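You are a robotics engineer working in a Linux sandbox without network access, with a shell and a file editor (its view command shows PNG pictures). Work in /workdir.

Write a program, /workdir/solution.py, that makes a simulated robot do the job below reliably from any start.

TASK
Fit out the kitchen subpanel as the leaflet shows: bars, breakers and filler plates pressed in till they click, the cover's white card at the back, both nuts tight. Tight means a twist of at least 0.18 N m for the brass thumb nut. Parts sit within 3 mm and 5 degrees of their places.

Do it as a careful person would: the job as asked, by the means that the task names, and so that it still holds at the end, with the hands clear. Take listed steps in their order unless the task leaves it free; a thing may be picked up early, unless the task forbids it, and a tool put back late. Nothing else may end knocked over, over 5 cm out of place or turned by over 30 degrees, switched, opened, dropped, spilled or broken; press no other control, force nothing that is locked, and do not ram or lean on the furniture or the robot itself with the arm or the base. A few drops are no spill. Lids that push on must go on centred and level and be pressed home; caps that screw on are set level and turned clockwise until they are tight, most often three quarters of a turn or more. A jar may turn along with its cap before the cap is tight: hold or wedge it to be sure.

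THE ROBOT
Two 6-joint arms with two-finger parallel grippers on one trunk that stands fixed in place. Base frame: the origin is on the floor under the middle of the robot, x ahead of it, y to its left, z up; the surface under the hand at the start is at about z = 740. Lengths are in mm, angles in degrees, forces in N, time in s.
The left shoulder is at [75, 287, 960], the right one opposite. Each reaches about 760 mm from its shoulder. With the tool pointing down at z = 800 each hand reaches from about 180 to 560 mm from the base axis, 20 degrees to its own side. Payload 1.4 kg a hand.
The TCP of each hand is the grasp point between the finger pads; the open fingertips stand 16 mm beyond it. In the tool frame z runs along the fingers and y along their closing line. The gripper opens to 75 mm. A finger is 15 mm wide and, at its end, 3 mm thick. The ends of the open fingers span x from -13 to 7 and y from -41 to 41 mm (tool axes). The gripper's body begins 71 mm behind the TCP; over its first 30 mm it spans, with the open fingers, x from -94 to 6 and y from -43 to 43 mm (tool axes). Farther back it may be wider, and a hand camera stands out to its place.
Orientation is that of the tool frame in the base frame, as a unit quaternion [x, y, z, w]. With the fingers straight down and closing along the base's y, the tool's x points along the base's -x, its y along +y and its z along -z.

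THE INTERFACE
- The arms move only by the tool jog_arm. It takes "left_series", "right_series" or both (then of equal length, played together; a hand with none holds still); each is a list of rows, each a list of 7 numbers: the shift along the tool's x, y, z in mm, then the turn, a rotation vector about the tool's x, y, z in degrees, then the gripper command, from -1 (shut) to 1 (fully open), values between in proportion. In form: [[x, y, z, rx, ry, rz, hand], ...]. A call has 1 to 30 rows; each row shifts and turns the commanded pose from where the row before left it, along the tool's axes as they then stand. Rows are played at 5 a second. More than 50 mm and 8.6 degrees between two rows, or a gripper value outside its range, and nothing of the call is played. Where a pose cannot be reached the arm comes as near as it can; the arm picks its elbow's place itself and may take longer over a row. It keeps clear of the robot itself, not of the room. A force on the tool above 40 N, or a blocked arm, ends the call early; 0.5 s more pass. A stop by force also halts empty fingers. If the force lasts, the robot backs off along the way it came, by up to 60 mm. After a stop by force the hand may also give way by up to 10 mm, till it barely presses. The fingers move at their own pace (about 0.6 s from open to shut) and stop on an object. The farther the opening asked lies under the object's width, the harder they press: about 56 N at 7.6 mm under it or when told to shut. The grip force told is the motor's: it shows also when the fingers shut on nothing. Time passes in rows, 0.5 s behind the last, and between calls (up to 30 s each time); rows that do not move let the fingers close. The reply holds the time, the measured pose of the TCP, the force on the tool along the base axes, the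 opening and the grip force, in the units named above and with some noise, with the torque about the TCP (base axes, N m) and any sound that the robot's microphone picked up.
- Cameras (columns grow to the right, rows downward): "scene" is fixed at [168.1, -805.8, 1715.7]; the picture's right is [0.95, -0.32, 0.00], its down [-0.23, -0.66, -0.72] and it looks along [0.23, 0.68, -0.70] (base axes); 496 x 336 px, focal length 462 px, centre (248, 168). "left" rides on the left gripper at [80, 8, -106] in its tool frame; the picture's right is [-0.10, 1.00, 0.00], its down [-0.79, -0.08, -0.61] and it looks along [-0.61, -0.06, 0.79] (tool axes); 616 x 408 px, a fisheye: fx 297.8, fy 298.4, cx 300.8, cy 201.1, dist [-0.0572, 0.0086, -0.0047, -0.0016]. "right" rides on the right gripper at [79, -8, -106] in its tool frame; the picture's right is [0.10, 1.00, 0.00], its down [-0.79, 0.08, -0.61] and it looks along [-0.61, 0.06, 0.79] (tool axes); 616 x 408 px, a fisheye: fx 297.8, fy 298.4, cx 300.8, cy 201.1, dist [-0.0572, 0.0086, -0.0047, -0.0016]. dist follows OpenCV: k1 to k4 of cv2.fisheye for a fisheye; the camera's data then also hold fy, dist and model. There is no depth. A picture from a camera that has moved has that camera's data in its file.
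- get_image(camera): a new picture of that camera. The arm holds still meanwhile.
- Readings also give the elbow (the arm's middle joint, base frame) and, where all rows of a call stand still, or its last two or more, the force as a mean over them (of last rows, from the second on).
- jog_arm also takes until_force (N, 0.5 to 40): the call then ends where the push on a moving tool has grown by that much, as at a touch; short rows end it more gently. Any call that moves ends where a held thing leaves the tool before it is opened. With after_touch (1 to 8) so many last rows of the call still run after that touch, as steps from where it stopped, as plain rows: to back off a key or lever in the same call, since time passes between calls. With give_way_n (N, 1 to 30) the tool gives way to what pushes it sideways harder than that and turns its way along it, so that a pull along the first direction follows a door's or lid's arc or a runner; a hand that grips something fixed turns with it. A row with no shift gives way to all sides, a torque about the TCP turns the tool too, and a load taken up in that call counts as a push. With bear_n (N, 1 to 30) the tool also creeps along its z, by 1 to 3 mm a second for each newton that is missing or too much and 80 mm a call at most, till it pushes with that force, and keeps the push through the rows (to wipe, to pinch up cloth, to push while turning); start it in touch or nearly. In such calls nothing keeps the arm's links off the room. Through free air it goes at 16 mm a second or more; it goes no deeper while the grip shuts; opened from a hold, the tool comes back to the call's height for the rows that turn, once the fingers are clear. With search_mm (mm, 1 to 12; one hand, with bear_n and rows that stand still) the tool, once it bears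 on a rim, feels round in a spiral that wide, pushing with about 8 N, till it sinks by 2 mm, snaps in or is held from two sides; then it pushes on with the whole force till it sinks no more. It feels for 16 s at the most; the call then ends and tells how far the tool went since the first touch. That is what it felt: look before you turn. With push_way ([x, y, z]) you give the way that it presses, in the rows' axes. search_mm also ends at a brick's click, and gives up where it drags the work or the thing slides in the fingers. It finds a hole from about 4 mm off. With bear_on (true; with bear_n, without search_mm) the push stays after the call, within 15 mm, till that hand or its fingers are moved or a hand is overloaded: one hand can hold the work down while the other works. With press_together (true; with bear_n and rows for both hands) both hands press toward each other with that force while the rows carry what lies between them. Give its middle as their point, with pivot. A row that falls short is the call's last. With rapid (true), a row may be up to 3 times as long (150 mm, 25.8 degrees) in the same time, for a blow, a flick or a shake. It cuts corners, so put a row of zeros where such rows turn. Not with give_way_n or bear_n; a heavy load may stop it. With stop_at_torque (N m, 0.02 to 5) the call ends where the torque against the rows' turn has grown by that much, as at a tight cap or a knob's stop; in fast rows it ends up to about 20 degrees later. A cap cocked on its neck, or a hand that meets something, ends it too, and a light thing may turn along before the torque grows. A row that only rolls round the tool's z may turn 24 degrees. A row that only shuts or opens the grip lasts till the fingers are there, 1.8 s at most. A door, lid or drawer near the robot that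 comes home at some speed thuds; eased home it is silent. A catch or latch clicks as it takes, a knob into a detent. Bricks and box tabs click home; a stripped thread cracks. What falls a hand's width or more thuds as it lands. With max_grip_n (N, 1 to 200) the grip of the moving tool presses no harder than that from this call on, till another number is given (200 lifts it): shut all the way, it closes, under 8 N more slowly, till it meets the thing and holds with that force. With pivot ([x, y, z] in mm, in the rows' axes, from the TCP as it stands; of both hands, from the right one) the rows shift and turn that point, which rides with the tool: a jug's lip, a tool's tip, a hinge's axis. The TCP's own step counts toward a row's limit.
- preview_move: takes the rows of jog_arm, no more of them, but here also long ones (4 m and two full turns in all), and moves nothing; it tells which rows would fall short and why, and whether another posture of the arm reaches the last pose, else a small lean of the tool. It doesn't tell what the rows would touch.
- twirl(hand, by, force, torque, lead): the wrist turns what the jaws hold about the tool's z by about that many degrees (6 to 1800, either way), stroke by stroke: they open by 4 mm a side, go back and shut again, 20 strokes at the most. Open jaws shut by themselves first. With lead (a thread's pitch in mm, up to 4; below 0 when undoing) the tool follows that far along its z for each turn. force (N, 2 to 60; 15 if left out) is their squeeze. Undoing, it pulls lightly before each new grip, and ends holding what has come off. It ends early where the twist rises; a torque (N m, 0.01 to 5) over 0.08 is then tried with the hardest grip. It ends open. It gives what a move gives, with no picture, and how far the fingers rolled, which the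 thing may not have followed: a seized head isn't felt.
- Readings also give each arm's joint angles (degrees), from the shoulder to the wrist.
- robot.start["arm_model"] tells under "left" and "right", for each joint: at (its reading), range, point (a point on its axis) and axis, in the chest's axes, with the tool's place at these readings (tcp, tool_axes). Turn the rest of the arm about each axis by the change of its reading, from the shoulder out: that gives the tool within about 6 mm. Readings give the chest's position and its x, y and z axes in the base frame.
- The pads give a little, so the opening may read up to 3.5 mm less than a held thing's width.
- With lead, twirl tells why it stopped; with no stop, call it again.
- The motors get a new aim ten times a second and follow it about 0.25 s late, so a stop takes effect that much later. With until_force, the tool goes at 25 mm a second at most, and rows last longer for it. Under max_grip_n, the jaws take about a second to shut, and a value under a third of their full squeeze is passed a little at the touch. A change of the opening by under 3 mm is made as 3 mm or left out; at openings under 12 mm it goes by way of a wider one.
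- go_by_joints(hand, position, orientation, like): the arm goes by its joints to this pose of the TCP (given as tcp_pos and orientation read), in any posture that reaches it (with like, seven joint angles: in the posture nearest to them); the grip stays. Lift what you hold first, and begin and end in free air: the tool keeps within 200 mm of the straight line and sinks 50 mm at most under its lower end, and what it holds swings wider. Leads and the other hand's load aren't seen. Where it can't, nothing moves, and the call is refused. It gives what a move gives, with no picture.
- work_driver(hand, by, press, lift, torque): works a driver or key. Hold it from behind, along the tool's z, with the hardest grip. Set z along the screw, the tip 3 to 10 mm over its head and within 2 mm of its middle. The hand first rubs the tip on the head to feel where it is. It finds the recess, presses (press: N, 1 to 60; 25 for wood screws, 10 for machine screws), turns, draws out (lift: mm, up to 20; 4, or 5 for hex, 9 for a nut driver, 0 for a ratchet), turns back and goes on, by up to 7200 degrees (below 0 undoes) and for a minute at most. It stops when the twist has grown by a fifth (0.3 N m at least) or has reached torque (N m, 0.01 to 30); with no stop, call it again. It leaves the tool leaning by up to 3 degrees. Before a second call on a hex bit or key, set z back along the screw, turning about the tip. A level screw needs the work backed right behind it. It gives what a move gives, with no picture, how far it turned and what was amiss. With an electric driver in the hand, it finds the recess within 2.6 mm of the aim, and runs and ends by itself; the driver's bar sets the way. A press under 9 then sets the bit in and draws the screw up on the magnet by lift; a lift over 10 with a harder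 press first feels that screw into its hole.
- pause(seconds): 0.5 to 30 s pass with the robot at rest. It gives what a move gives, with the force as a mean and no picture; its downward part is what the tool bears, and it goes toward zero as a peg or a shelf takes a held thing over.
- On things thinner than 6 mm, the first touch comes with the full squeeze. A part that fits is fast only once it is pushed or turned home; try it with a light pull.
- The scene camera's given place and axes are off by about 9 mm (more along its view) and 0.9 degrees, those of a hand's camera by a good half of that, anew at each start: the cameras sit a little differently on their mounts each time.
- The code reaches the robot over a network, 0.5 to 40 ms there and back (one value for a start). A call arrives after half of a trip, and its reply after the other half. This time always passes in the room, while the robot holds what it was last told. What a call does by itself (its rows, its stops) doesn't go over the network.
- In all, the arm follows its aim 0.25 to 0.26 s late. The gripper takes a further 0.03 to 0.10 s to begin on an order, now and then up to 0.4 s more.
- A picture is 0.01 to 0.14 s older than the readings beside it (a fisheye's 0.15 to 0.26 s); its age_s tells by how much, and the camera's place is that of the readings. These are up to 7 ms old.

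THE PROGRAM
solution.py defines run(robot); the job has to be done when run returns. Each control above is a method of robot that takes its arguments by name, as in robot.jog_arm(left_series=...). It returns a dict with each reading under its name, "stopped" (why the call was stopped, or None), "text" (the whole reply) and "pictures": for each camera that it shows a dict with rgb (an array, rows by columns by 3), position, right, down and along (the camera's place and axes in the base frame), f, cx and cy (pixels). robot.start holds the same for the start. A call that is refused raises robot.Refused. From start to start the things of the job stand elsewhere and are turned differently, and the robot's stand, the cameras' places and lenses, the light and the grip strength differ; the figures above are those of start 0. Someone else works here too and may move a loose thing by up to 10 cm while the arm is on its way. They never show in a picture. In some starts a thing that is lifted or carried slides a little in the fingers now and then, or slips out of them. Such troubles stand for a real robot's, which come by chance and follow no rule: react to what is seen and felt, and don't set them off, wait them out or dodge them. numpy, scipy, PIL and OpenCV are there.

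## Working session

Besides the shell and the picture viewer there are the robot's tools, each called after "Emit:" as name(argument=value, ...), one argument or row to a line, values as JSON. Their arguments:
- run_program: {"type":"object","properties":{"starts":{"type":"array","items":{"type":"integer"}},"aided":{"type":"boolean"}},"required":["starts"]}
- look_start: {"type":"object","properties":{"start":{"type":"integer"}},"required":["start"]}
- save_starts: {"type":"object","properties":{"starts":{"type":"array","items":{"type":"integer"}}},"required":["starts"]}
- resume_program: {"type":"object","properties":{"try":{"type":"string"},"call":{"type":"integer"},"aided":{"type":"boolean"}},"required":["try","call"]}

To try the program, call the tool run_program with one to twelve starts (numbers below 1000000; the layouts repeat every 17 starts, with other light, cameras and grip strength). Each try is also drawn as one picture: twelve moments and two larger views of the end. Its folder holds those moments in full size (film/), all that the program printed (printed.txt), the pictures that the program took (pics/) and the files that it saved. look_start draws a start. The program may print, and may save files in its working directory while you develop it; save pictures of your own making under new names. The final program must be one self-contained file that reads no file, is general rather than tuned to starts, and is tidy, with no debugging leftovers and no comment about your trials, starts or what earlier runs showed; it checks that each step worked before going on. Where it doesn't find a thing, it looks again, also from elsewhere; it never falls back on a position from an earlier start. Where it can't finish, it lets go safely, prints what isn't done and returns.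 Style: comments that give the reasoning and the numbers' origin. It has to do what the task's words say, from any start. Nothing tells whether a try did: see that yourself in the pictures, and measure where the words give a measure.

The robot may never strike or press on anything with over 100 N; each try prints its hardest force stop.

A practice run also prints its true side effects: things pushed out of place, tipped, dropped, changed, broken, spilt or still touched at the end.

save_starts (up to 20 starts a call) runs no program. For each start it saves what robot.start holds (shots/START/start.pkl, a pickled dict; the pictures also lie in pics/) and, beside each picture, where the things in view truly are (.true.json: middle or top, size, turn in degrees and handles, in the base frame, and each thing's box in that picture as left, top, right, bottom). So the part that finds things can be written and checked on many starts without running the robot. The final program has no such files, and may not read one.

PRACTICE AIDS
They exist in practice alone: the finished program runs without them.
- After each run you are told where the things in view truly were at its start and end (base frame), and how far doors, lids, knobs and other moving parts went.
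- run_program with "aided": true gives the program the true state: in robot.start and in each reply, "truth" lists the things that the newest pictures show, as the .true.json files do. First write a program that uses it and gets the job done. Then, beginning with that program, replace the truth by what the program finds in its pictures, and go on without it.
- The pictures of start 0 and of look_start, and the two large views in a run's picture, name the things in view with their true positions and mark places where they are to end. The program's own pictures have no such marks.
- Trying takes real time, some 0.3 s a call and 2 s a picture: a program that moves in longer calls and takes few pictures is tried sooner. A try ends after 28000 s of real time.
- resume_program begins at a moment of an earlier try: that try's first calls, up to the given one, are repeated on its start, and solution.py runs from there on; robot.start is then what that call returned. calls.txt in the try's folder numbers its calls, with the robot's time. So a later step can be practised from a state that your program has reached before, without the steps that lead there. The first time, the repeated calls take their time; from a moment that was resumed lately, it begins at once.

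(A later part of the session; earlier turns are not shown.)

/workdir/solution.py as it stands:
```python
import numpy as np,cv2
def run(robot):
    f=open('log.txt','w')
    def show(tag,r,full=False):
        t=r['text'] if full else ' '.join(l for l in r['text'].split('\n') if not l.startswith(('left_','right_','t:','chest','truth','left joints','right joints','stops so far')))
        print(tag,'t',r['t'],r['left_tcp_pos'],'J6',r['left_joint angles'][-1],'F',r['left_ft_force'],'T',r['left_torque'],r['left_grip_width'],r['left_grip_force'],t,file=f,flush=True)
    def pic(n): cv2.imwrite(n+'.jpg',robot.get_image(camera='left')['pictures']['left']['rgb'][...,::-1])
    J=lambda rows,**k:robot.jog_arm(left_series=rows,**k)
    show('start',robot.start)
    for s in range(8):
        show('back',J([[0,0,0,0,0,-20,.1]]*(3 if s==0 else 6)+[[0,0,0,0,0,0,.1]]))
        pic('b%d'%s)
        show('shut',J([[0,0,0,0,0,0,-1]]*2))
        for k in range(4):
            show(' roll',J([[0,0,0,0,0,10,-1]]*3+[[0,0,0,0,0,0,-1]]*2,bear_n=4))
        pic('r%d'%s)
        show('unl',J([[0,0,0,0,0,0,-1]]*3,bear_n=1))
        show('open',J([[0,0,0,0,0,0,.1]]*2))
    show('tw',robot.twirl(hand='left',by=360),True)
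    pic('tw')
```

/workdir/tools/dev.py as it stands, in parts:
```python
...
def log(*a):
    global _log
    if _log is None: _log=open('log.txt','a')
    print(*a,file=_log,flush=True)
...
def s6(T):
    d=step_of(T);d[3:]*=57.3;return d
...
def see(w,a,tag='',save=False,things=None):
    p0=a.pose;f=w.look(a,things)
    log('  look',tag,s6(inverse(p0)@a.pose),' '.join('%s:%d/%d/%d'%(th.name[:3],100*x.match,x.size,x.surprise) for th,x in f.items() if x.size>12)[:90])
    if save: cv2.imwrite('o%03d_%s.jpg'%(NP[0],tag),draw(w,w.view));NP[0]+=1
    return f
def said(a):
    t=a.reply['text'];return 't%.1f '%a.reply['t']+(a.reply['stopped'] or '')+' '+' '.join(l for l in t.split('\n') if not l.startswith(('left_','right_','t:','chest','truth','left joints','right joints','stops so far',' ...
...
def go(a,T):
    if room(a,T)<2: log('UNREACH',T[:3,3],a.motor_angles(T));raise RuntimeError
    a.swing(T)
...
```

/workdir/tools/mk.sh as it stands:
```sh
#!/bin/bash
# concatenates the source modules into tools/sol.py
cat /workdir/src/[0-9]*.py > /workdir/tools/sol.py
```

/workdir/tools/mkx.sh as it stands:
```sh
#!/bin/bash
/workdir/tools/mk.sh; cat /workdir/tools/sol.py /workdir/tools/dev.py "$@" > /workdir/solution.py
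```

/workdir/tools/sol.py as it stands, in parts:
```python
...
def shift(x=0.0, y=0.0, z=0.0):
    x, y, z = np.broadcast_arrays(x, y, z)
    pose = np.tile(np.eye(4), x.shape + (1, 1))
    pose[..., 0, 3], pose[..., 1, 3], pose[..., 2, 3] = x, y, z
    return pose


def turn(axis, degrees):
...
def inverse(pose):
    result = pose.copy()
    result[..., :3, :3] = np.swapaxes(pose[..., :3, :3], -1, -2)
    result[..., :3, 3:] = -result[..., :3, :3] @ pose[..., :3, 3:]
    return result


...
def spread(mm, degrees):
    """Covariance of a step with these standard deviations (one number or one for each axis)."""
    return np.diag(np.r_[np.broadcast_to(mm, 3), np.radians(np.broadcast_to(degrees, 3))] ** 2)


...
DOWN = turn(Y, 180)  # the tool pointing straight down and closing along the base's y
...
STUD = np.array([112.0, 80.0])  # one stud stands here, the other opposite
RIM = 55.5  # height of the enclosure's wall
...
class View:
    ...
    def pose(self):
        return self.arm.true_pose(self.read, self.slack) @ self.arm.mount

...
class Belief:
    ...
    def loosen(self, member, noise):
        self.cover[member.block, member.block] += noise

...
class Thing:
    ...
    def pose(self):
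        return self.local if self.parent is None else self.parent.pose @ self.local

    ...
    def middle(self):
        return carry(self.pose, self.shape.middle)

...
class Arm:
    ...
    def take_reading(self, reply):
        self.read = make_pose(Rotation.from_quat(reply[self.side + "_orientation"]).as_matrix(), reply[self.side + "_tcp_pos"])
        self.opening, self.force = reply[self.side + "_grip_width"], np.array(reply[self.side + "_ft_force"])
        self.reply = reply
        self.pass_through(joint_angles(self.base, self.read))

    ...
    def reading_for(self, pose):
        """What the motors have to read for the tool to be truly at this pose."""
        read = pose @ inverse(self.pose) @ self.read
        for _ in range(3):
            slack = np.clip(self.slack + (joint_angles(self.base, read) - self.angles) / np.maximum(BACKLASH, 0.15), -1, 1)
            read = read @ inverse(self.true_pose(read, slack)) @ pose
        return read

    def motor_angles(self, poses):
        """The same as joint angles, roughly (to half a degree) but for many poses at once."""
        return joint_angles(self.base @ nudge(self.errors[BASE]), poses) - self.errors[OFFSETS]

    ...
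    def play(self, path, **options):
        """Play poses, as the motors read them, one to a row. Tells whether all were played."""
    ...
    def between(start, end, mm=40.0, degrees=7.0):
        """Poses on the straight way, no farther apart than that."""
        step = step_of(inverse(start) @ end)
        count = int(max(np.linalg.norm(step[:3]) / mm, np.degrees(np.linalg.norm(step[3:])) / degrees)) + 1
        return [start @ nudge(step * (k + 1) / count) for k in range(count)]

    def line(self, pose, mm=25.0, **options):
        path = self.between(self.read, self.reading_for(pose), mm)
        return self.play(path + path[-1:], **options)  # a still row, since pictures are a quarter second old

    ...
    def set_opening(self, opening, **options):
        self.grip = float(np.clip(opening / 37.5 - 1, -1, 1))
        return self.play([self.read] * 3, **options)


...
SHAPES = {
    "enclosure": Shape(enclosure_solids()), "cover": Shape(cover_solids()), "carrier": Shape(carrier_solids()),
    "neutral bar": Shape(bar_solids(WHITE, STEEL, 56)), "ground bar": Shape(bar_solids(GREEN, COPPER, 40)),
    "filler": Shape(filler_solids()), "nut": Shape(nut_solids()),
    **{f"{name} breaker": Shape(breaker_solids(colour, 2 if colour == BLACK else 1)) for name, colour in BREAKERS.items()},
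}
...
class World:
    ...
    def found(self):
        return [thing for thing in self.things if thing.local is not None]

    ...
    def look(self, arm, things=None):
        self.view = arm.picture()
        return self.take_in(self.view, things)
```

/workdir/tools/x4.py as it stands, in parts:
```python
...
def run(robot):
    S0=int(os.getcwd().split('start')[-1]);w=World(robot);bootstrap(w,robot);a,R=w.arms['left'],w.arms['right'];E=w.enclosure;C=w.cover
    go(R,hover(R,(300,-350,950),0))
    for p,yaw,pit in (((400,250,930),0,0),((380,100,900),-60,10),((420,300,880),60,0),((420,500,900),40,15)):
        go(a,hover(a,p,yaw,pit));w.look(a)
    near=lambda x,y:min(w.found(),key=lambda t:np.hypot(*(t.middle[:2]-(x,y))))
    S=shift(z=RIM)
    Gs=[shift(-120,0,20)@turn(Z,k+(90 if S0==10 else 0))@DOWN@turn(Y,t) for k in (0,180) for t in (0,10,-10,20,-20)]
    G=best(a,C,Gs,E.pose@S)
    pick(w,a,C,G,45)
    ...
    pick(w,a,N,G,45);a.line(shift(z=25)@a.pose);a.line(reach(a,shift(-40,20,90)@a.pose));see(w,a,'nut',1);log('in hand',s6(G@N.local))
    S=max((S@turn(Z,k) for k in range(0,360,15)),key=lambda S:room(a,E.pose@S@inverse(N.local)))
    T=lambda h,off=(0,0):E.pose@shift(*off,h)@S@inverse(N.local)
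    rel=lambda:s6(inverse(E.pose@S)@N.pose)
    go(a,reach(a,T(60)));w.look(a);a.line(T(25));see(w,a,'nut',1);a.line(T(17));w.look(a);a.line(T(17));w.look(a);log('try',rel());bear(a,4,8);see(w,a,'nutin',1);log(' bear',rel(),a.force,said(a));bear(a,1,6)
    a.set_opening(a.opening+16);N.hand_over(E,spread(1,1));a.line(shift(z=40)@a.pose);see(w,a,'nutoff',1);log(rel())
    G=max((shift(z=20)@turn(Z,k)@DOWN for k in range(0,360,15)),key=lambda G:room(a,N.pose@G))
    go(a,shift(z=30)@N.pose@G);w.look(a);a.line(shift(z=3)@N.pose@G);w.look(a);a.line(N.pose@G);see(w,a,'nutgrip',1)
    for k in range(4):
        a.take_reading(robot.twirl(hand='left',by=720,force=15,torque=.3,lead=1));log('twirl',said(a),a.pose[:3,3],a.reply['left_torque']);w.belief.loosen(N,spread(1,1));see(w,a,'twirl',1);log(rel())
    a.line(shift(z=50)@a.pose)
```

Emit:
resume_program(
  try="011_start10",
  call=86,
)

```text
start 10: the program ran to its end; ended at 253 s after 82 calls; force stops 0; side effects: none; picture: runs/012_start10/film.png
truly, at the start (base frame, mm): subpanel enclosure middle [441.0, 292.0, 775.0], turned 24.0 degrees; subpanel cover middle [464.0, 626.0, 753.0], turned 97.0 degrees; black double breaker middle [345.0, 73.0, 782.0], turned -90.0 degrees; red single breaker middle [455.0, 83.0, 782.0], turned -90.0 degrees; red single breaker middle [345.0, -50.0, 782.0], turned -90.0 degrees; yellow single breaker middle [455.0, -23.0, 782.0], turned -90.0 degrees; blue single breaker middle [345.0, 5.0, 782.0], turned -90.0 degrees; green single breaker middle [455.0, 30.0, 782.0], turned -90.0 degrees; blue single breaker middle [345.0, -105.0, 782.0], turned -90.0 degrees; white neutral bar middle [530.0, 32.0, 761.0], turned -90.0 degrees; green ground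 bar middle [632.0, -57.0, 751.0], turned 52.0 degrees; white filler plate middle [447.0, -70.0, 756.0], turned -90.0 degrees; white filler plate middle [464.0, -125.0, 756.0], turned -99.0 degrees; brass thumb nut middle [523.0, -110.0, 757.0], turned -90.0 degrees; brass thumb nut middle [613.0, 112.0, 748.0], turned -174.0 degrees; breaker carrier middle [440.0, -15.0, 748.0], turned -90.0 degrees
truly, at the end (base frame, mm): subpanel enclosure middle [446.0, 290.0, 775.0], turned 23.0 degrees; subpanel cover middle [447.0, 290.0, 808.0], turned 23.0 degrees; black double breaker middle [345.0, 73.0, 782.0], turned -90.0 degrees; red single breaker middle [455.0, 83.0, 782.0], turned -90.0 degrees; red single breaker middle [345.0, -50.0, 782.0], turned -90.0 degrees; yellow single breaker middle [455.0, -23.0, 782.0], turned -90.0 degrees; blue single breaker middle [345.0, 5.0, 782.0], turned -90.0 degrees; green single breaker middle [455.0, 30.0, 782.0], turned -90.0 degrees; blue single breaker middle [345.0, -105.0, 782.0], turned -90.0 degrees; white neutral bar middle [530.0, 32.0, 761.0], turned -90.0 degrees; green ground bar middle [632.0, -57.0, 751.0], turned 52.0 degrees; white filler plate middle [447.0, -70.0, 756.0], turned -90.0 degrees; white filler plate middle [464.0, -125.0, 756.0], turned -99.0 degrees; brass thumb nut middle [523.0, -110.0, 757.0], turned -90.0 degrees; brass thumb nut middle [373.0, 173.0, 809.0], turned -41.0 degrees; breaker carrier middle [440.0, -15.0, 748.0], turned -90.0 degrees
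```

```bash
cd /workdir; cut -c1-190 runs/012_start10/log.txt | sed 's/  */ /g' | head -90
```

```text
start t 86.9 [371.7, 177.8, 822.0] J6 -67.3 F [3.0, -2.0, -0.3] T [-0.01, 0.04, 0.03] 40.6 0.1 taken
back t 88.3 [371.6, 176.1, 821.4] J6 -12.3 F [3.2, -1.7, -0.1] T [0.09, 0.05, 0.02] 40.6 0.1 
shut t 89.5 [371.5, 177.4, 821.7] J6 -12.3 F [0.2, 0.9, 0.5] T [-0.17, 0.12, 0.02] 25.2 57.4 
 roll t 91.0 [371.5, 177.0, 820.8] J6 -38.6 F [-2.8, 0.5, 5.0] T [-0.07, -0.1, 0.05] 25.2 57.9 
 roll t 92.5 [372.2, 178.0, 820.1] J6 -66.3 F [-0.5, 0.3, 5.4] T [-0.09, -0.14, 0.04] 25.2 57.6 
 roll t 94.1 [372.6, 178.8, 818.7] J6 -96.0 F [-0.7, -0.7, 7.1] T [-0.12, -0.06, 0.02] 25.2 57.8 
 roll t 95.2 [372.4, 178.1, 817.7] J6 -116.1 F [-1.9, 1.2, 6.6] T [-0.5, -0.36, -0.02] 25.2 57.7 left hand out of reach, approached as far as the arm can: row 3 (row 3: joint 6 at its end (1
unl t 96.4 [372.3, 177.9, 817.8] J6 -116.4 F [-2.0, 1.0, 5.0] T [-0.37, -0.37, 0.07] 25.2 58.1 
open t 97.5 [371.3, 177.8, 816.3] J6 -116.9 F [-0.5, 0.3, 0.6] T [0.03, 0.03, 0.03] 41.2 0.0 
back t 99.5 [362.8, 180.2, 815.2] J6 -4.2 F [-1.4, 0.3, 1.9] T [-0.02, 0.03, -0.05] 41.2 0.1 
shut t 100.6 [363.6, 180.8, 815.3] J6 -3.9 F [-0.1, 0.7, 2.4] T [0.01, -0.01, 0.0] 24.9 58.2 
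 roll t 102.2 [366.4, 183.8, 814.7] J6 -30.4 F [0.3, 0.3, 4.9] T [-0.01, -0.07, 0.05] 24.9 57.8 
 roll t 103.7 [370.7, 185.4, 813.7] J6 -57.7 F [-1.1, 1.3, 5.9] T [-0.2, -0.11, 0.03] 24.9 58.2 
 roll t 105.2 [375.8, 184.9, 812.1] J6 -86.4 F [0.7, 1.5, 7.2] T [-0.12, 0.14, 0.02] 24.9 58.4 
 roll t 106.8 [379.3, 182.1, 811.0] J6 -116.5 F [-0.2, 1.7, 6.8] T [-0.14, -0.08, 0.07] 24.9 57.9 
unl t 107.9 [379.2, 182.0, 811.1] J6 -116.5 F [-0.3, 2.1, 4.2] T [-0.12, -0.16, 0.01] 24.9 57.6 
open t 109.3 [376.7, 184.5, 811.5] J6 -116.5 F [-1.3, 1.6, 3.7] T [0.01, -0.13, 0.03] 40.6 0.1 
back t 111.2 [353.6, 188.4, 816.0] J6 -4.5 F [-2.6, 2.5, 6.3] T [-0.05, 0.07, -0.04] 40.9 0.1 
shut t 112.4 [354.3, 185.6, 815.3] J6 -4.1 F [-3.1, 1.7, 6.9] T [-0.02, -0.07, -0.07] 24.1 58.1 
 roll t 113.9 [360.6, 191.8, 815.5] J6 -30.4 F [3.4, 2.0, 5.3] T [-0.11, 0.02, 0.04] 24.1 58.1 
 roll t 115.5 [370.1, 195.6, 814.2] J6 -57.5 F [-0.8, 3.2, 6.5] T [-0.24, -0.09, 0.02] 24.1 58.1 
 roll t 117.0 [380.1, 193.8, 812.4] J6 -86.6 F [1.5, 3.2, 7.3] T [-0.18, -0.02, -0.02] 24.1 58.1 
 roll t 118.5 [387.8, 188.1, 811.0] J6 -115.7 F [0.4, 4.1, 7.4] T [-0.57, -0.48, -0.08] 24.1 58.0 
unl t 119.7 [387.8, 187.9, 811.0] J6 -116.7 F [1.8, 2.7, 4.3] T [-0.14, 0.02, 0.0] 24.1 58.4 
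open t 120.8 [383.9, 191.5, 811.8] J6 -116.5 F [0.3, 2.6, 5.9] T [-0.02, -0.1, 0.02] 40.9 0.0 
back t 122.8 [355.0, 193.2, 816.7] J6 -5.0 F [-2.3, 2.2, 7.4] T [-0.01, 0.06, -0.04] 40.9 0.1 
shut t 123.9 [351.6, 187.1, 815.8] J6 -4.5 F [-3.2, 1.7, 9.0] T [-0.11, -0.15, -0.06] 23.8 58.0 
 roll t 125.5 [358.8, 194.7, 815.4] J6 -30.3 F [0.4, 2.6, 6.9] T [-0.21, -0.06, 0.05] 23.5 58.0 
 roll t 127.0 [369.7, 198.9, 814.5] J6 -57.6 F [1.7, 4.3, 6.6] T [-0.2, 0.02, 0.06] 23.5 57.6 
 roll t 128.6 [381.5, 196.9, 812.6] J6 -86.5 F [1.8, 3.7, 5.8] T [-0.14, 0.03, 0.03] 23.5 58.4 
 roll t 130.1 [390.0, 189.9, 811.0] J6 -116.0 F [0.3, 4.8, 6.3] T [-0.49, -0.39, -0.04] 23.5 58.0 
unl t 131.3 [389.9, 190.0, 811.0] J6 -116.0 F [1.0, 3.8, 3.9] T [-0.27, -0.33, 0.04] 23.5 57.7 
open t 132.4 [385.2, 188.0, 811.2] J6 -116.6 F [1.4, 2.6, 5.7] T [-0.01, -0.1, 0.08] 41.4 0.0 
back t 134.3 [355.3, 192.7, 816.6] J6 -4.8 F [0.0, 2.3, 9.5] T [-0.05, 0.08, -0.16] 41.4 0.1 
shut t 135.5 [351.8, 186.7, 815.5] J6 -4.8 F [-1.7, 1.1, 9.2] T [-0.12, -0.05, -0.09] 23.8 57.9 
 roll t 137.0 [358.9, 193.8, 815.3] J6 -30.4 F [-0.9, 3.3, 7.5] T [-0.13, -0.07, 0.05] 23.8 57.7 
 roll t 138.6 [369.5, 198.2, 814.1] J6 -57.8 F [0.9, 3.4, 6.7] T [-0.24, -0.17, 0.0] 23.8 57.5 
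 roll t 140.1 [381.1, 196.6, 812.7] J6 -86.2 F [3.6, 5.1, 5.8] T [-0.35, -0.08, 0.01] 23.8 58.2 
 roll t 141.7 [389.7, 189.8, 810.9] J6 -116.3 F [0.1, 4.7, 5.4] T [-0.37, -0.28, -0.02] 23.8 58.0 
unl t 142.8 [389.6, 189.8, 811.0] J6 -116.3 F [2.1, 3.9, 4.3] T [-0.31, -0.19, -0.03] 23.8 58.2 
open t 144.0 [385.1, 190.0, 811.4] J6 -116.7 F [0.9, 2.7, 5.0] T [0.0, -0.1, 0.1] 40.6 0.0 
back t 145.9 [354.6, 192.8, 816.3] J6 -5.2 F [-0.3, 2.5, 7.7] T [-0.01, 0.04, -0.07] 40.6 0.0 
shut t 147.1 [351.4, 187.1, 816.0] J6 -4.2 F [-1.6, 1.4, 8.6] T [-0.04, -0.16, -0.06] 23.8 58.2 
 roll t 148.6 [358.4, 194.5, 815.6] J6 -30.1 F [0.0, 2.6, 6.2] T [-0.2, -0.14, 0.08] 23.8 58.0 
 roll t 150.1 [369.7, 199.2, 814.2] J6 -57.8 F [0.1, 4.7, 6.2] T [-0.11, -0.03, 0.04] 23.5 58.4 
 roll t 151.7 [381.3, 197.2, 812.5] J6 -86.5 F [2.0, 5.1, 5.8] T [-0.2, 0.08, 0.01] 23.5 58.0 
 roll t 153.2 [390.7, 189.9, 810.8] J6 -116.9 F [3.0, 3.3, 5.7] T [-0.07, 0.16, 0.02] 23.5 58.1 
unl t 154.4 [390.5, 189.9, 810.9] J6 -117.1 F [2.4, 3.6, 3.3] T [-0.04, 0.01, -0.02] 23.5 58.0 
open t 155.5 [386.4, 191.4, 811.6] J6 -117.0 F [3.3, 2.9, 5.7] T [0.02, -0.08, 0.02] 41.4 0.1 
back t 157.5 [354.9, 193.2, 816.8] J6 -4.9 F [-2.1, 3.0, 7.8] T [-0.02, 0.06, -0.1] 41.4 0.1 
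shut t 158.6 [351.6, 187.0, 815.8] J6 -4.5 F [-2.7, 1.8, 9.3] T [-0.11, -0.08, -0.07] 23.8 58.3 
 roll t 160.2 [358.4, 194.6, 815.5] J6 -30.1 F [-2.3, 3.4, 7.3] T [-0.09, -0.25, 0.04] 23.5 57.9 
 roll t 161.7 [369.5, 198.9, 814.7] J6 -57.8 F [0.4, 4.0, 7.6] T [-0.14, 0.08, 0.06] 23.5 57.8 
 roll t 163.2 [381.4, 197.4, 813.1] J6 -86.2 F [0.3, 5.0, 6.7] T [-0.32, -0.23, -0.02] 23.5 58.0 
 roll t 164.8 [390.6, 189.9, 811.1] J6 -116.8 F [2.7, 3.6, 5.0] T [-0.15, -0.02, -0.02] 23.5 58.7 
unl t 165.9 [390.4, 190.1, 811.2] J6 -116.9 F [2.6, 4.0, 4.1] T [-0.02, 0.01, -0.01] 23.5 58.1 
open t 167.1 [386.7, 191.2, 811.4] J6 -116.6 F [1.6, 3.3, 5.0] T [0.04, -0.11, 0.06] 41.4 0.0 
back t 169.0 [355.6, 192.0, 816.6] J6 -4.8 F [-3.5, 3.2, 8.4] T [-0.03, 0.07, -0.03] 41.4 0.0 
shut t 170.2 [352.5, 185.8, 815.5] J6 -4.2 F [-2.6, 1.8, 7.9] T [-0.08, -0.11, -0.1] 24.4 58.0 
 roll t 171.7 [359.1, 193.5, 815.6] J6 -29.8 F [-1.0, 2.6, 8.2] T [-0.15, -0.27, 0.04] 24.1 58.3 
 roll t 173.3 [370.0, 197.2, 814.9] J6 -57.4 F [-1.1, 4.9, 7.1] T [-0.23, -0.2, 0.01] 24.1 58.0 
 roll t 174.8 [380.9, 195.8, 813.4] J6 -86.1 F [0.4, 6.4, 6.0] T [-0.37, -0.21, -0.01] 24.1 57.7 
 roll t 176.3 [389.6, 188.9, 811.7] J6 -116.8 F [2.4, 4.1, 6.2] T [-0.21, -0.03, 0.03] 24.1 57.8 
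unl t 177.5 [389.4, 189.0, 811.8] J6 -116.8 F [2.9, 3.0, 4.0] T [-0.21, -0.03, 0.0] 24.1 57.8 
open t 178.6 [386.1, 189.0, 811.6] J6 -116.7 F [1.3, 2.2, 4.4] T [-0.03, -0.13, 0.01] 40.9 0.0 
tw t 252.7 [385.9, 184.8, 812.7] J6 -117.8 F [0.3, -1.2, -0.1] T [0.02, 0.03, -0.01] 75.0 0.1 t: 252.7
left_tcp_pos: [385.9, 184.8, 812.7]
left_orientation: [0.952, 0.303, -0.007, -0.031]
left_ft_force: [0.3, -1.2, -0.1]
left_mean force: [0.63, -0.1, -0.14]
left_torque: [0.02, 0.03, -0.01]
left_grip_width: 75.0
left_grip_force: 0.1
left_joint angles: [26.8, 24.7, 0.0, 114.8, 43.5, 91.9, -117.8]
left_elbow: [175.9, 240.8, 1200.0]
right_tcp_pos: [301.1, -349.4, 947.1]
right_orientation: [0.009, 1.0, 0.001, 0.016]
right_ft_force: [-0.3, -0.3, 0.7]
right_mean force: [-0.06, 0.07, -0.04]
right_torque: [0.01, 0.0, -0.01]
right_grip_width: 75.0
right_grip_force: 0.0
right_joint angles: [-10.2, 2.7, 0.0, 109.1, 66.5, 89.6, -9.2]
right_elbow: [92.0, -306.0, 1224.0]
chest position: [-0.1, -0.0, 960.2]
chest axes: [[1.0, 0.0, 0.0], [0.0, 1.0, 0.0], [0.0, 0.0, 1.0]]
fingers rolled: 3.0
strokes: 3
```

```bash
cd /workdir; cat >> tools/dev.py <<'E'
class Counted:
    def __init__(s,robot): s.r,s.n,s.start,s.Refused=robot,0,robot.start,robot.Refused
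    def __getattr__(s,k):
        if k.startswith('_') or k=='r': raise AttributeError(k)
        def call(**kw):
            s.n+=1;return getattr(s.r,k)(**kw)
        return call
class _P(pickle.Pickler):
    def persistent_id(s,o):
        if isinstance(o,Counted): return ('robot',)
        if isinstance(o,Shape):
            for k,v in SHAPES.items():
                if v is o: return ('shape',k)
        if isinstance(o,type) and globals().get(o.__name__) is o and o.__module__==__name__: return ('class',o.__name__)
def checkpoint(w,tag):
    with open('ck_%d_%s.pkl'%(w.robot.n,tag),'wb') as f: _P(f).dump(w)
    log('checkpoint',w.robot.n,tag)
def restore(path,robot):
    class U(pickle.Unpickler):
        def persistent_load(s,i): return robot if i[0]=='robot' else SHAPES[i[1]] if i[0]=='shape' else globals()[i[1]]
    robot.n=int(path.split('ck_')[1].split('_')[0]);return U(open(path,'rb')).load()
def bear(a,f,n=6,**k):
    a.play([a.read]*n,bear_n=f,push_way=(a.pose[:3,:3].T@[0,0,-1]).tolist(),**k)
E
python - <<'E'
s=open('tools/x4.py').read()
s=s.replace("S0=int(os","robot=Counted(robot);S0=int(os").split("    for k in range(4):\n        a.take_reading(robot.twirl")[0]+"    checkpoint(w,'nut')\n"
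open('tools/x4.py','w').write(s)
E
tools/mkx.sh tools/x4.py
```

```text
(no output)
```

Emit:
run_program(
  starts=[10],
  aided=true,
)

```text
start 10: the program ran to its end; ended at 75 s after 70 calls; force stops 0; side effects: none; picture: runs/013_start10/film.png
truly, at the start (base frame, mm): subpanel enclosure middle [441.0, 292.0, 775.0], turned 24.0 degrees; subpanel cover middle [464.0, 626.0, 753.0], turned 97.0 degrees; black double breaker middle [345.0, 73.0, 782.0], turned -90.0 degrees; red single breaker middle [455.0, 83.0, 782.0], turned -90.0 degrees; red single breaker middle [345.0, -50.0, 782.0], turned -90.0 degrees; yellow single breaker middle [455.0, -23.0, 782.0], turned -90.0 degrees; blue single breaker middle [345.0, 5.0, 782.0], turned -90.0 degrees; green single breaker middle [455.0, 30.0, 782.0], turned -90.0 degrees; blue single breaker middle [345.0, -105.0, 782.0], turned -90.0 degrees; white neutral bar middle [530.0, 32.0, 761.0], turned -90.0 degrees; green ground bar middle [632.0, -57.0, 751.0], turned 52.0 degrees; white filler plate middle [447.0, -70.0, 756.0], turned -90.0 degrees; white filler plate middle [464.0, -125.0, 756.0], turned -99.0 degrees; brass thumb nut middle [523.0, -110.0, 757.0], turned -90.0 degrees; brass thumb nut middle [613.0, 112.0, 748.0], turned -174.0 degrees; breaker carrier middle [440.0, -15.0, 748.0], turned -90.0 degrees
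truly, at the end (base frame, mm): subpanel enclosure middle [441.0, 292.0, 775.0], turned 24.0 degrees; subpanel cover middle [442.0, 293.0, 808.0], turned 24.0 degrees; black double breaker middle [345.0, 73.0, 782.0], turned -90.0 degrees; red single breaker middle [455.0, 83.0, 782.0], turned -90.0 degrees; red single breaker middle [345.0, -50.0, 782.0], turned -90.0 degrees; yellow single breaker middle [455.0, -23.0, 782.0], turned -90.0 degrees; blue single breaker middle [345.0, 5.0, 782.0], turned -90.0 degrees; green single breaker middle [455.0, 30.0, 782.0], turned -90.0 degrees; blue single breaker middle [345.0, -105.0, 782.0], turned -90.0 degrees; white neutral bar middle [530.0, 32.0, 761.0], turned -90.0 degrees; green ground bar middle [632.0, -57.0, 751.0], turned 52.0 degrees; white filler plate middle [447.0, -70.0, 756.0], turned -90.0 degrees; white filler plate middle [464.0, -125.0, 756.0], turned -99.0 degrees; brass thumb nut middle [523.0, -110.0, 757.0], turned -90.0 degrees; brass thumb nut middle [371.0, 174.0, 811.0], turned -80.0 degrees; breaker carrier middle [440.0, -15.0, 748.0], turned -90.0 degrees
```

```bash
cd /workdir; ls runs/013_start10/ck*; cat > tools/x5.py <<'E'
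def run(robot):
    import glob
    robot=Counted(robot);w=restore(glob.glob('/workdir/runs/013_start10/ck*')[0],robot);a=w.arms['left'];E=w.enclosure
    N=min((t for t in w.found() if t.name=='nut'),key=lambda t:-t.middle[2])
    P=lambda k:E.pose@shift(*-STUD,N.local[2,3]+19)@turn(Z,k)@DOWN
    ks=np.arange(0,720,5.);J=a.motor_angles(E.pose@shift(*-STUD,N.local[2,3]+19)@turn(Z,ks)@DOWN)
    k0=ks[np.argmin(np.abs(J[:,5]-100))];log(k0,J[np.argmin(np.abs(J[:,5]-100))])
    rel=lambda:s6(inverse(E.pose@shift(*-STUD,RIM+2.5))@N.pose)[:3]
    for s in range(9):
        a.line(shift(z=25)@a.pose);go(a,shift(z=25)@P(k0));w.belief.loosen(N,spread([.3,.3,1],.5));see(w,a,'n%d'%s,1);a.line(P(k0));w.look(a);a.line(P(k0));log('nut',rel(),'hand',s6(inverse(P(k0))@a.pose))
        a.set_opening(0);log('shut',a.opening,a.reply['left_torque'])
        for k in range(4):
            path=[a.reading_for(P(k0-48*k-12*j)) for j in (1,2,3,4,4,4)]
            a.play(path,bear_n=3);log(' roll',a.angles[5].round(1),a.force,'%.2f'%a.reply['left_torque'][2],a.opening,s6(inverse(P(k0-48*k-48))@a.pose),said(a))
            if abs(a.reply['left_torque'][2])>.5: break
        bear(a,1,3);a.set_opening(38)
    a.line(shift(z=25)@a.pose);see(w,a,'end',1);log(rel())
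E
tools/mkx.sh tools/x5.py
```

```text
runs/013_start10/ck_70_nut.pkl
```

Emit:
resume_program(
  try="013_start10",
  call=70,
)

```text
start 10: the program crashed; ended at 86 s after 8 calls; force stops 0; side effects: wj thumb is still touched; picture: runs/014_start10/film.png
truly, at the start (base frame, mm): subpanel enclosure middle [441.0, 292.0, 775.0], turned 24.0 degrees; subpanel cover middle [464.0, 626.0, 753.0], turned 97.0 degrees; black double breaker middle [345.0, 73.0, 782.0], turned -90.0 degrees; red single breaker middle [455.0, 83.0, 782.0], turned -90.0 degrees; red single breaker middle [345.0, -50.0, 782.0], turned -90.0 degrees; yellow single breaker middle [455.0, -23.0, 782.0], turned -90.0 degrees; blue single breaker middle [345.0, 5.0, 782.0], turned -90.0 degrees; green single breaker middle [455.0, 30.0, 782.0], turned -90.0 degrees; blue single breaker middle [345.0, -105.0, 782.0], turned -90.0 degrees; white neutral bar middle [530.0, 32.0, 761.0], turned -90.0 degrees; green ground bar middle [632.0, -57.0, 751.0], turned 52.0 degrees; white filler plate middle [447.0, -70.0, 756.0], turned -90.0 degrees; white filler plate middle [464.0, -125.0, 756.0], turned -99.0 degrees; brass thumb nut middle [523.0, -110.0, 757.0], turned -90.0 degrees; brass thumb nut middle [613.0, 112.0, 748.0], turned -174.0 degrees; breaker carrier middle [440.0, -15.0, 748.0], turned -90.0 degrees
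truly, at the end (base frame, mm): subpanel enclosure middle [441.0, 292.0, 775.0], turned 24.0 degrees; subpanel cover middle [442.0, 293.0, 808.0], turned 24.0 degrees; black double breaker middle [345.0, 73.0, 782.0], turned -90.0 degrees; red single breaker middle [455.0, 83.0, 782.0], turned -90.0 degrees; red single breaker middle [345.0, -50.0, 782.0], turned -90.0 degrees; yellow single breaker middle [455.0, -23.0, 782.0], turned -90.0 degrees; blue single breaker middle [345.0, 5.0, 782.0], turned -90.0 degrees; green single breaker middle [455.0, 30.0, 782.0], turned -90.0 degrees; blue single breaker middle [345.0, -105.0, 782.0], turned -90.0 degrees; white neutral bar middle [530.0, 32.0, 761.0], turned -90.0 degrees; white filler plate middle [447.0, -70.0, 756.0], turned -90.0 degrees; white filler plate middle [464.0, -125.0, 756.0], turned -99.0 degrees; brass thumb nut middle [523.0, -110.0, 757.0], turned -90.0 degrees; brass thumb nut middle [371.0, 174.0, 811.0], turned -80.0 degrees; breaker carrier middle [440.0, -15.0, 748.0], turned -90.0 degrees; subpanel leaflet middle [747.0, 298.0, 873.0], turned -89.0 degrees
Traceback (most recent call last):
  File "solution.py", line 954, in run
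    a.play(path,bear_n=3);log(' roll',a.angles[5].round(1),a.force,'%.2f'%a.reply['left_torque'][2],a.opening,s6(inverse(P(k0-48*k-48))@a.pose),said(a))
    ~~~~~~^^^^^^^^^^^^^^^
  File "solution.py", line 783, in play
    self.take_reading(self.robot.jog_arm(**{self.side + "_series": rows[first:first + 30]}, **options))
                      ~~~~~~~~~~~~~~~~~~^^^^^^^^^^^^^^^^^^^^^^^^^^^^^^^^^^^^^^^^^^^^^^^^^^^^^^^^^^^^^^
  File "solution.py", line 923, in call
    s.n+=1;return getattr(s.r,k)(**kw)
                  ~~~~~~~~~~~~~~^^^^^^
Refused: row 1 steps farther than a row can; nothing moved
```

```bash
cd /workdir; sed -i 's/P(k0-48\*k-12\*j)) for j in (1,2,3,4,4,4)\]/P(k0-48*k-8*j)) for j in (1,2,3,4,5,6,6,6)];path=a.between(a.read,path[0])[:-1]+path/' tools/x5.py; tools/mkx.sh tools/x5.py
```

```text
(no output)
```

Emit:
resume_program(
  try="013_start10",
  call=70,
)

```text
start 10: the program ran to its end; ended at 281 s after 119 calls; force stops 0; side effects: none; picture: runs/015_start10/film.png
truly, at the start (base frame, mm): subpanel enclosure middle [441.0, 292.0, 775.0], turned 24.0 degrees; subpanel cover middle [464.0, 626.0, 753.0], turned 97.0 degrees; black double breaker middle [345.0, 73.0, 782.0], turned -90.0 degrees; red single breaker middle [455.0, 83.0, 782.0], turned -90.0 degrees; red single breaker middle [345.0, -50.0, 782.0], turned -90.0 degrees; yellow single breaker middle [455.0, -23.0, 782.0], turned -90.0 degrees; blue single breaker middle [345.0, 5.0, 782.0], turned -90.0 degrees; green single breaker middle [455.0, 30.0, 782.0], turned -90.0 degrees; blue single breaker middle [345.0, -105.0, 782.0], turned -90.0 degrees; white neutral bar middle [530.0, 32.0, 761.0], turned -90.0 degrees; green ground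 bar middle [632.0, -57.0, 751.0], turned 52.0 degrees; white filler plate middle [447.0, -70.0, 756.0], turned -90.0 degrees; white filler plate middle [464.0, -125.0, 756.0], turned -99.0 degrees; brass thumb nut middle [523.0, -110.0, 757.0], turned -90.0 degrees; brass thumb nut middle [613.0, 112.0, 748.0], turned -174.0 degrees; breaker carrier middle [440.0, -15.0, 748.0], turned -90.0 degrees
truly, at the end (base frame, mm): subpanel enclosure middle [441.0, 292.0, 775.0], turned 24.0 degrees; subpanel cover middle [442.0, 293.0, 808.0], turned 24.0 degrees; black double breaker middle [345.0, 73.0, 782.0], turned -90.0 degrees; red single breaker middle [455.0, 83.0, 782.0], turned -90.0 degrees; red single breaker middle [345.0, -50.0, 782.0], turned -90.0 degrees; yellow single breaker middle [455.0, -23.0, 782.0], turned -90.0 degrees; blue single breaker middle [345.0, 5.0, 782.0], turned -90.0 degrees; green single breaker middle [455.0, 30.0, 782.0], turned -90.0 degrees; blue single breaker middle [345.0, -105.0, 782.0], turned -90.0 degrees; white neutral bar middle [530.0, 32.0, 761.0], turned -90.0 degrees; green ground bar middle [632.0, -57.0, 751.0], turned 52.0 degrees; white filler plate middle [447.0, -70.0, 756.0], turned -90.0 degrees; white filler plate middle [464.0, -125.0, 756.0], turned -99.0 degrees; brass thumb nut middle [523.0, -110.0, 757.0], turned -90.0 degrees; brass thumb nut middle [370.0, 174.0, 806.0], turned -16.0 degrees; breaker carrier middle [440.0, -15.0, 748.0], turned -90.0 degrees
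```

```bash
cd /workdir; cut -c1-200 runs/015_start10/log.txt | sed 's/  */ /g'
```

```text
420.0 [-14.1 24.9 22.3 -44. 0.1 98.5]
 look n0 [-0.8 -0.6 -0.6 0.1 -0.2 -0.4] car:96/93/3 cov:77/176/3 enc:34/165/7 red:78/141/7 gre:66/20/0 neu:74/52/0 nut:63/43/1
nut [-0.9 -0.3 5.5] hand [-0.5 0.3 0.4 -0.2 0.1 -0.2]
shut 25.2 [0.02, 0.01, 0.01]
 roll 51.8 [-0.8 -0.3 4.5] 0.00 25.2 [-0.8 0.5 1.5 0.4 0.1 -0.6] t88.1 
 roll 8.2 [-1.5 0.3 4. ] 0.00 25.2 [-0.4 -0.4 1.6 -0. -0.2 0.1] t90.4 
 roll -34.4 [ 2. -0.7 5.8] 0.06 25.2 [-0.7 -0.3 1.5 0. 0.2 -0.2] t92.8 
 roll -79.8 [ 0.2 -2. 7.1] 0.05 25.2 [-0.2 -0.2 1.6 0.1 0.1 0.2] t95.2 
 look n1 [-0.4 0.6 -0.2 -0.1 -0.1 -0.3] car:96/92/2 cov:79/176/2 enc:35/159/2 red:82/140/1 gre:63/19/0 neu:73/50/0 nut:65/43/0
nut [-1.1 -0.2 5.3] hand [-0.7 -0.5 0.7 -0.2 -0. -0.1]
shut 24.6 [0.0, 0.0, -0.01]
 roll 52.1 [3.6 0.3 4.9] 0.01 24.6 [-0.6 -0.5 1.9 0.3 -0.4 -0.7] t111.0 
 roll 8.3 [-0.9 0.7 4.2] 0.09 24.6 [-0.7 -0.2 2.2 -0. -0.7 -0.1] t113.3 
 roll -34.8 [ 0.3 -1.5 4.8] 0.08 24.6 [-1.1 0.2 2.2 -0. 0.1 0.2] t115.7 
 roll -79.8 [-0.3 -0.3 5.7] 0.02 24.6 [-0.1 0.1 2.3 0.2 0. 0.1] t118.0 
 look n2 [-0.8 0.2 -0.1 -0.1 -0.2 -0.3] car:97/92/2 cov:78/172/1 enc:34/160/1 red:80/140/0 gre:63/19/0 neu:73/51/0 nut:63/43/3
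nut [-0.6 -0.1 4. ] hand [-0.3 1.3 1.4 0. -0. -0.1]
shut 25.2 [0.1, 0.33, 0.0]
 roll 51.6 [-1.1 1. 4.4] 0.03 25.2 [-0.6 0.4 1.9 0.4 -0.2 -0.5] t133.9 
 roll 8.0 [-0.4 -0.2 4.1] -0.02 25.2 [-0.4 -0.4 1.9 -0. -0.2 0.1] t136.2 
 roll -34.9 [ 0.6 -0.4 5.9] 0.01 25.2 [-0.8 -0.9 1.9 -0.1 0.1 0.3] t138.6 
 roll -79.7 [ 0.6 -0.1 6.8] 0.01 25.2 [ 0.7 -0.1 1.6 0. 0. -0.3] t140.9 
 look n3 [-0.1 0.5 -0.4 -0.1 -0.1 -0.2] car:96/92/2 cov:79/175/1 enc:34/152/1 red:83/138/0 gre:62/17/0 neu:75/49/0 nut:65/43/0
nut [-0.8 -0.1 3.8] hand [-0. -0. -0.1 0.1 0. 0.1]
shut 24.9 [-0.03, 0.0, 0.01]
 roll 52.3 [-0.1 -0.5 3.9] 0.04 24.9 [ 0.3 -0.1 1. -0.1 0.1 -1.1] t156.6 
 roll 7.6 [-0.2 0.6 4.2] 0.03 24.9 [-0. -0.3 1. -0. -0.3 0.5] t159.0 
 roll -34.5 [ 0. -0.4 6.4] 0.04 24.9 [ 0.5 0. 0.9 0.1 0.3 -0.3] t161.3 
 roll -80.0 [-0.4 -0.1 6.2] 0.01 24.9 [ 0.4 -0.1 1.2 0.3 0.1 0.1] t163.7 
 look n4 [ 0. 0.5 -0. -0.1 -0. -0.2] car:96/93/0 cov:77/157/0 enc:36/154/0 bla:64/12/0 red:79/138/0 gre:69/23/0 neu:72/51/0 nut
nut [-1. -0.4 3.8] hand [-0.9 0.2 0.2 0.3 0.1 -0.1]
shut 24.9 [-0.08, -0.07, 0.03]
 roll 51.4 [-0.2 0.5 5.8] 0.03 24.9 [-1.1 -0.1 1.1 -0. 0.1 -0.3] t179.4 
 roll 8.0 [ 1.5 -0.3 5.3] 0.03 24.9 [-0.8 -0.7 1. -0. -0.5 0.1] t181.7 
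 roll -34.9 [ 1.1 -0.4 5.7] 0.03 24.9 [-1.2 -0.8 1.1 -0.1 0.1 0.3] t184.1 
 roll -79.3 [ 0.1 -0.5 5.7] 0.00 24.6 [-0.1 0. 0.9 0.2 0.1 -0.6] t186.4 
 look n5 [-0.1 -0.4 -0.3 0.1 0. -0.2] car:96/92/0 cov:78/161/0 enc:36/154/0 red:80/138/0 gre:65/20/0 neu:75/50/0 nut:60/44/1
nut [-1.4 -0.9 4.2] hand [-0.2 -0.1 0.3 0.1 -0. -0. ]
shut 25.2 [0.01, 0.01, -0.02]
 roll 51.8 [ 0.7 -1. 4.6] 0.08 25.2 [-0.6 -0. 1.3 0.4 -0.3 -0.8] t201.9 
 roll 7.3 [ 0.7 -0.4 3.8] 0.05 25.2 [-0.7 -0.3 1.7 -0. 0. 0.7] t204.2 
 roll -34.6 [ 0.8 -1.4 5.9] 0.04 25.2 [-0.6 -0.5 1.6 -0.1 0.1 -0.2] t206.6 
 roll -80.0 [ 0.6 -0.4 5.4] 0.06 25.2 [-0. -0. 1.8 0.1 0.1 0. ] t208.9 
 look n6 [-0.5 0.1 -0.1 -0. -0.1 -0.2] car:96/90/1 cov:79/171/1 enc:33/163/0 red:83/141/0 gre:59/17/0 neu:76/48/0 nut:65/44/1
nut [-1.7 -1.2 4.1] hand [-0.6 1.1 1.4 -0.1 0.1 -0.1]
shut 24.4 [-0.01, 0.0, -0.02]
 roll 51.6 [0.2 0.1 4.6] 0.06 24.4 [-0.4 -0.3 2.2 0.2 -0.2 -0.5] t224.6 
 roll 7.5 [-0.3 0.4 4.6] 0.05 24.4 [-0.6 -0.5 2.5 -0. -0.2 0.4] t226.9 
 roll -34.8 [ 0. -0.8 4.7] 0.03 24.4 [-0.7 -0.3 2.4 0. 0.3 -0.1] t229.3 
 roll -80.1 [-0.7 -0.2 6.6] 0.06 24.4 [ 0.1 -0.3 2.4 -0. -0.2 -0. ] t231.7 
 look n7 [-0.8 0.2 0.2 -0. -0.1 0.2] car:95/91/1 cov:78/162/0 enc:33/159/0 red:84/140/0 gre:65/20/0 neu:76/49/0 nut:66/47/1
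nut [-1.9 -1.6 4.1] hand [-0.1 0.2 0.3 -0.1 0.1 -0.3]
shut 25.2 [0.05, -0.02, 0.0]
 roll 51.5 [ 1.6 -0.9 4.7] 0.05 25.2 [-0.6 -0.1 0.8 0.1 0. -0.5] t247.4 
 roll 8.1 [-0.6 -0.1 5.3] 0.05 25.2 [-0.5 -0.5 1. 0. -0.3 -0.2] t249.8 
 roll -35.0 [ 1.1 -0.4 6.4] 0.02 25.2 [-0.5 -0.4 1.3 -0. 0.4 0.2] t252.2 
 roll -80.1 [0.5 0.4 6.5] 0.04 25.2 [-0. -0.2 1. 0.1 -0.1 0. ] t254.5 
 look n8 [-0.7 0.2 -0.1 -0.1 -0.1 -0.1] car:96/92/1 cov:78/164/0 enc:35/159/0 red:82/140/0 gre:61/18/0 neu:75/49/0 nut:63/44/0
nut [-1.8 -1.7 3.5] hand [-0.3 0.6 1.5 -0.3 0. -0.1]
shut 24.6 [0.04, 0.06, 0.0]
 roll 52.0 [-0.9 1.2 4.4] 0.04 24.6 [ 0.1 -0.2 2.6 0.1 -0.1 -0.9] t270.1 
 roll 7.7 [-0.7 -0.8 4.8] 0.04 24.6 [ 0. -0.3 2.6 -0. -0. 0.3] t272.4 
 roll -34.7 [ 0.5 -0.2 5.3] 0.02 24.6 [-0.1 -0.2 2.6 -0.1 0.5 -0. ] t274.8 
 roll -79.8 [ 0.3 -0.4 5.3] 0.03 24.6 [-0. -0. 2.9 -0.3 -0.1 -0.2] t277.1 
 look end [-0.7 0.5 0. 0. -0. 0.6] cov:84/212/6 enc:52/47/0 car:89/168/0 red:65/182/12 bla:60/74/2 neu:74/122/3 gre:67/116/1 
[-1.9 -1.7 3.8]
```

```bash
cd /workdir; cat > tools/x5.py <<'E'
def run(robot):
    import glob
    robot=Counted(robot);w=restore(glob.glob('/workdir/runs/013_start10/ck*')[0],robot);a=w.arms['left'];E=w.enclosure
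    N=min((t for t in w.found() if t.name=='nut'),key=lambda t:-t.middle[2])
    P=lambda k:E.pose@shift(*-STUD,RIM+2.5+20)@turn(Z,k)@DOWN
    k0=420;a.line(shift(z=25)@a.pose);go(a,shift(z=25)@P(k0));w.look(a);a.line(P(k0));w.look(a);a.line(P(k0))
    def arc(ks,**k):
        path=[a.reading_for(P(x)) for x in ks];path=a.between(a.read,path[0])[:-1]+path+path[-1:]*2;return a.play(path,**k)
    for s in range(14):
        a.grip=-1;a.play([a.read]);t=a.reply['t']
        ok=arc(k0-np.arange(1,27)*7.8,stop_at_torque=.3);log(s,' roll',a.angles[5].round(1),a.force,'%.2f'%a.reply['left_torque'][2],a.opening,s6(inverse(P(k0-26*7.8))@a.pose),said(a))
        if not ok or abs(a.reply['left_torque'][2])>.2: break
        a.grip=0;a.play([a.read]);arc(k0-np.arange(25,-1,-1)*7.8);log('  back',s6(inverse(P(k0))@a.pose),said(a))
    checkpoint(w,'tight');see(w,a,'t',1)
    a.grip=0;a.play([a.read]);a.line(shift(z=25)@a.pose);go(a,shift(z=25)@P(k0));see(w,a,'t',1);a.line(P(k0));a.grip=-1;a.play([a.read]*3)
    for k in range(1,14):
        arc([k0-4*k]);log(' more',a.angles[5].round(1),a.force,'%.2f'%a.reply['left_torque'][2],a.opening,s6(inverse(P(k0-4*k))@a.pose),said(a))
    a.grip=0;a.play([a.read]);a.line(shift(z=25)@a.pose);see(w,a,'end',1)
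E
tools/mkx.sh tools/x5.py
```

```text
(no output)
```

Emit:
resume_program(
  try="013_start10",
  call=70,
)

```text
start 10: the program ran to its end; ended at 264 s after 71 calls; force stops 0; side effects: none; picture: runs/016_start10/film.png
truly, at the start (base frame, mm): subpanel enclosure middle [441.0, 292.0, 775.0], turned 24.0 degrees; subpanel cover middle [464.0, 626.0, 753.0], turned 97.0 degrees; black double breaker middle [345.0, 73.0, 782.0], turned -90.0 degrees; red single breaker middle [455.0, 83.0, 782.0], turned -90.0 degrees; red single breaker middle [345.0, -50.0, 782.0], turned -90.0 degrees; yellow single breaker middle [455.0, -23.0, 782.0], turned -90.0 degrees; blue single breaker middle [345.0, 5.0, 782.0], turned -90.0 degrees; green single breaker middle [455.0, 30.0, 782.0], turned -90.0 degrees; blue single breaker middle [345.0, -105.0, 782.0], turned -90.0 degrees; white neutral bar middle [530.0, 32.0, 761.0], turned -90.0 degrees; green ground bar middle [632.0, -57.0, 751.0], turned 52.0 degrees; white filler plate middle [447.0, -70.0, 756.0], turned -90.0 degrees; white filler plate middle [464.0, -125.0, 756.0], turned -99.0 degrees; brass thumb nut middle [523.0, -110.0, 757.0], turned -90.0 degrees; brass thumb nut middle [613.0, 112.0, 748.0], turned -174.0 degrees; breaker carrier middle [440.0, -15.0, 748.0], turned -90.0 degrees
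truly, at the end (base frame, mm): subpanel enclosure middle [441.0, 292.0, 775.0], turned 24.0 degrees; subpanel cover middle [442.0, 293.0, 808.0], turned 24.0 degrees; black double breaker middle [345.0, 73.0, 782.0], turned -90.0 degrees; red single breaker middle [455.0, 83.0, 782.0], turned -90.0 degrees; red single breaker middle [345.0, -50.0, 782.0], turned -90.0 degrees; yellow single breaker middle [455.0, -23.0, 782.0], turned -90.0 degrees; blue single breaker middle [345.0, 5.0, 782.0], turned -90.0 degrees; green single breaker middle [455.0, 30.0, 782.0], turned -90.0 degrees; blue single breaker middle [345.0, -105.0, 782.0], turned -90.0 degrees; white neutral bar middle [530.0, 32.0, 761.0], turned -90.0 degrees; green ground bar middle [632.0, -57.0, 751.0], turned 52.0 degrees; white filler plate middle [447.0, -70.0, 756.0], turned -90.0 degrees; white filler plate middle [464.0, -125.0, 756.0], turned -99.0 degrees; brass thumb nut middle [523.0, -110.0, 757.0], turned -90.0 degrees; brass thumb nut middle [371.0, 174.0, 805.0], turned -106.0 degrees; breaker carrier middle [440.0, -15.0, 748.0], turned -90.0 degrees
```

```bash
cd /workdir; cut -c1-240 runs/016_start10/log.txt | sed 's/  */ /g'
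```

```text
0 roll -90.0 [ 0.5 -0.7 2.5] -0.01 25.2 [ 0. 0.1 1.1 0.3 0. -0.4] t91.7 
 back [ 0. 0.3 2. -0.6 0. 0.3] t99.0 
1 roll -90.3 [ 1.9 -0.8 0.3] 0.02 24.9 [-0.3 -0.2 2.4 0.1 -0.4 -0.2] t106.4 
 back [-0. -1.7 -2.4 0.2 -0.3 0.2] t113.9 
2 roll -89.8 [-0.2 -1.1 1.5] 0.03 24.6 [-0.1 0.3 -1.6 0.1 0.1 -0.6] t121.2 
 back [-1.4 -2.8 1.6 0.4 0.1 0.6] t128.6 
3 roll -90.1 [ 1.3 -0.5 -0.5] 0.02 25.2 [-1.5 0.1 2. -0. -0.6 -0.4] t135.9 
 back [-0.3 -3.6 -3. 0.9 -0.4 0.4] t143.3 
4 roll -89.8 [-0.2 -0.8 0.3] 0.03 25.2 [-0.4 0.3 -1.7 0.1 -0.2 -0.6] t150.6 
 back [ 0.1 -3.3 1. 0.2 0. 0.6] t158.0 
5 roll -89.9 [-0.3 -0.1 -0.2] 0.06 24.9 [-1. -0.5 1.5 0. -0.3 -0.5] t165.3 
 back [-1.1 -1.5 0.4 0.2 -0.2 0.1] t172.6 
6 roll -89.7 [0.1 0.2 0.9] 0.01 24.4 [-1.3 -0.1 0.2 -0. -0.3 -0.6] t179.9 
 back [-0.3 -2.2 -0.5 0.6 -0.1 0.6] t187.3 
7 roll -89.7 [0. 0.3 1.9] 0.05 24.9 [-0.7 0.5 0.1 -0.1 -0.3 -0.7] t194.6 
 back [-0.9 -2.1 0.4 0.4 -0.2 0.7] t202.0 
8 roll -89.3 [ 0.1 -1. -0.2] 0.05 25.2 [-1.3 0.1 0.7 -0.2 -0.1 -0.9] t209.3 
 back [-0.3 -3. -0.4 0.5 -0.2 0.6] t216.6 
9 roll -90.0 [ 1.5 -0.2 -0.2] 0.02 24.6 [-0.8 0.3 0.3 0. -0.2 -0.4] t224.1 
 back [-1. -3.7 -0.2 0.5 -0.3 0.6] t231.4 
10 roll -36.3 [-0.3 0.7 -0.4] -0.04 24.4 [ -1.2 1.9 0.9 -0.5 -0.2 -56.7] t237.3 stopped in row 21 (left hand): the torque grew by the amount asked; the commanded pose is now the measured one 
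checkpoint 118 tight
 look t [-0.8 -0.7 0.1 0. 0. 0.6] cov:85/237/5 enc:58/18/1 car:85/125/5 bla:65/95/1 red:69/62/2 neu:78/35/0 nut:25/40/0
 look t [-1.2 -0.8 -0.4 0.1 -0.1 -0.7] car:97/90/5 cov:78/182/2 enc:35/152/2 red:80/137/1 neu:74/48/0 nut:34/44/0
 more 95.6 [-2.6 0.7 2.1] 0.34 24.6 [ 0. -0.1 -2. 0.1 0. -1.8] t248.1 
 more 90.8 [-1.4 0.1 2.2] 0.41 24.9 [ 0.1 -0.1 -1.9 -0.1 -0. -0.9] t249.2 
 more 86.4 [-1.9 0.8 3.8] 0.51 24.9 [ 0.1 -0.2 -1.7 -0.4 0.1 -0.5] t250.4 
 more 82.0 [-0.5 0.4 4.8] 0.49 24.9 [ 0.4 0.7 -1.2 -0.1 0.2 -0. ] t251.5 
 more 77.6 [-1.7 1. 5.6] 0.40 25.2 [ 0.6 -0.2 -0.9 -0. 0.2 0.5] t252.7 
 more 73.9 [0. 0.4 5.6] 0.33 25.2 [ 0.9 0.5 -0.9 0.2 0.1 0.3] t253.8 
 more 69.2 [-2.5 0.9 5.8] 0.24 24.9 [ 0.8 -0.3 -0.7 0.1 0.1 1.3] t254.9 
 more 66.1 [-1.7 1.2 7. ] 0.14 24.9 [ 0.4 -0.3 -0.4 0.1 0.1 0.5] t256.1 
 more 63.5 [-0.8 1.4 6. ] 0.27 24.6 [ 0.2 -0.5 -0.3 -0.1 0. -0.7] t257.2 
 more 59.9 [1.1 0.3 5.7] 0.39 24.4 [-0.4 -0.4 -0.6 -0.2 0. -1. ] t258.4 
 more 56.2 [-0.3 -0.2 5.9] 0.54 24.6 [-0.8 0.7 -0.3 0.1 0.1 -1.3] t259.5 
 more 51.3 [-0.3 0.9 6.3] 0.48 24.9 [-0.3 -0.4 -0.1 -0.1 -0.2 0.3] t260.6 
 more 47.7 [0.4 0.4 7.5] 0.45 25.2 [-0.1 -0.4 0. 0. -0.3 0.2] t261.8 
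 look end [-0.1 0.1 -0.5 -0. -0.1 0.4] cov:76/259/4 car:72/129/1 enc:64/161/2 bla:64/195/4 blu:77/62/1 red:75/208/6 gre:74/208/1 
```

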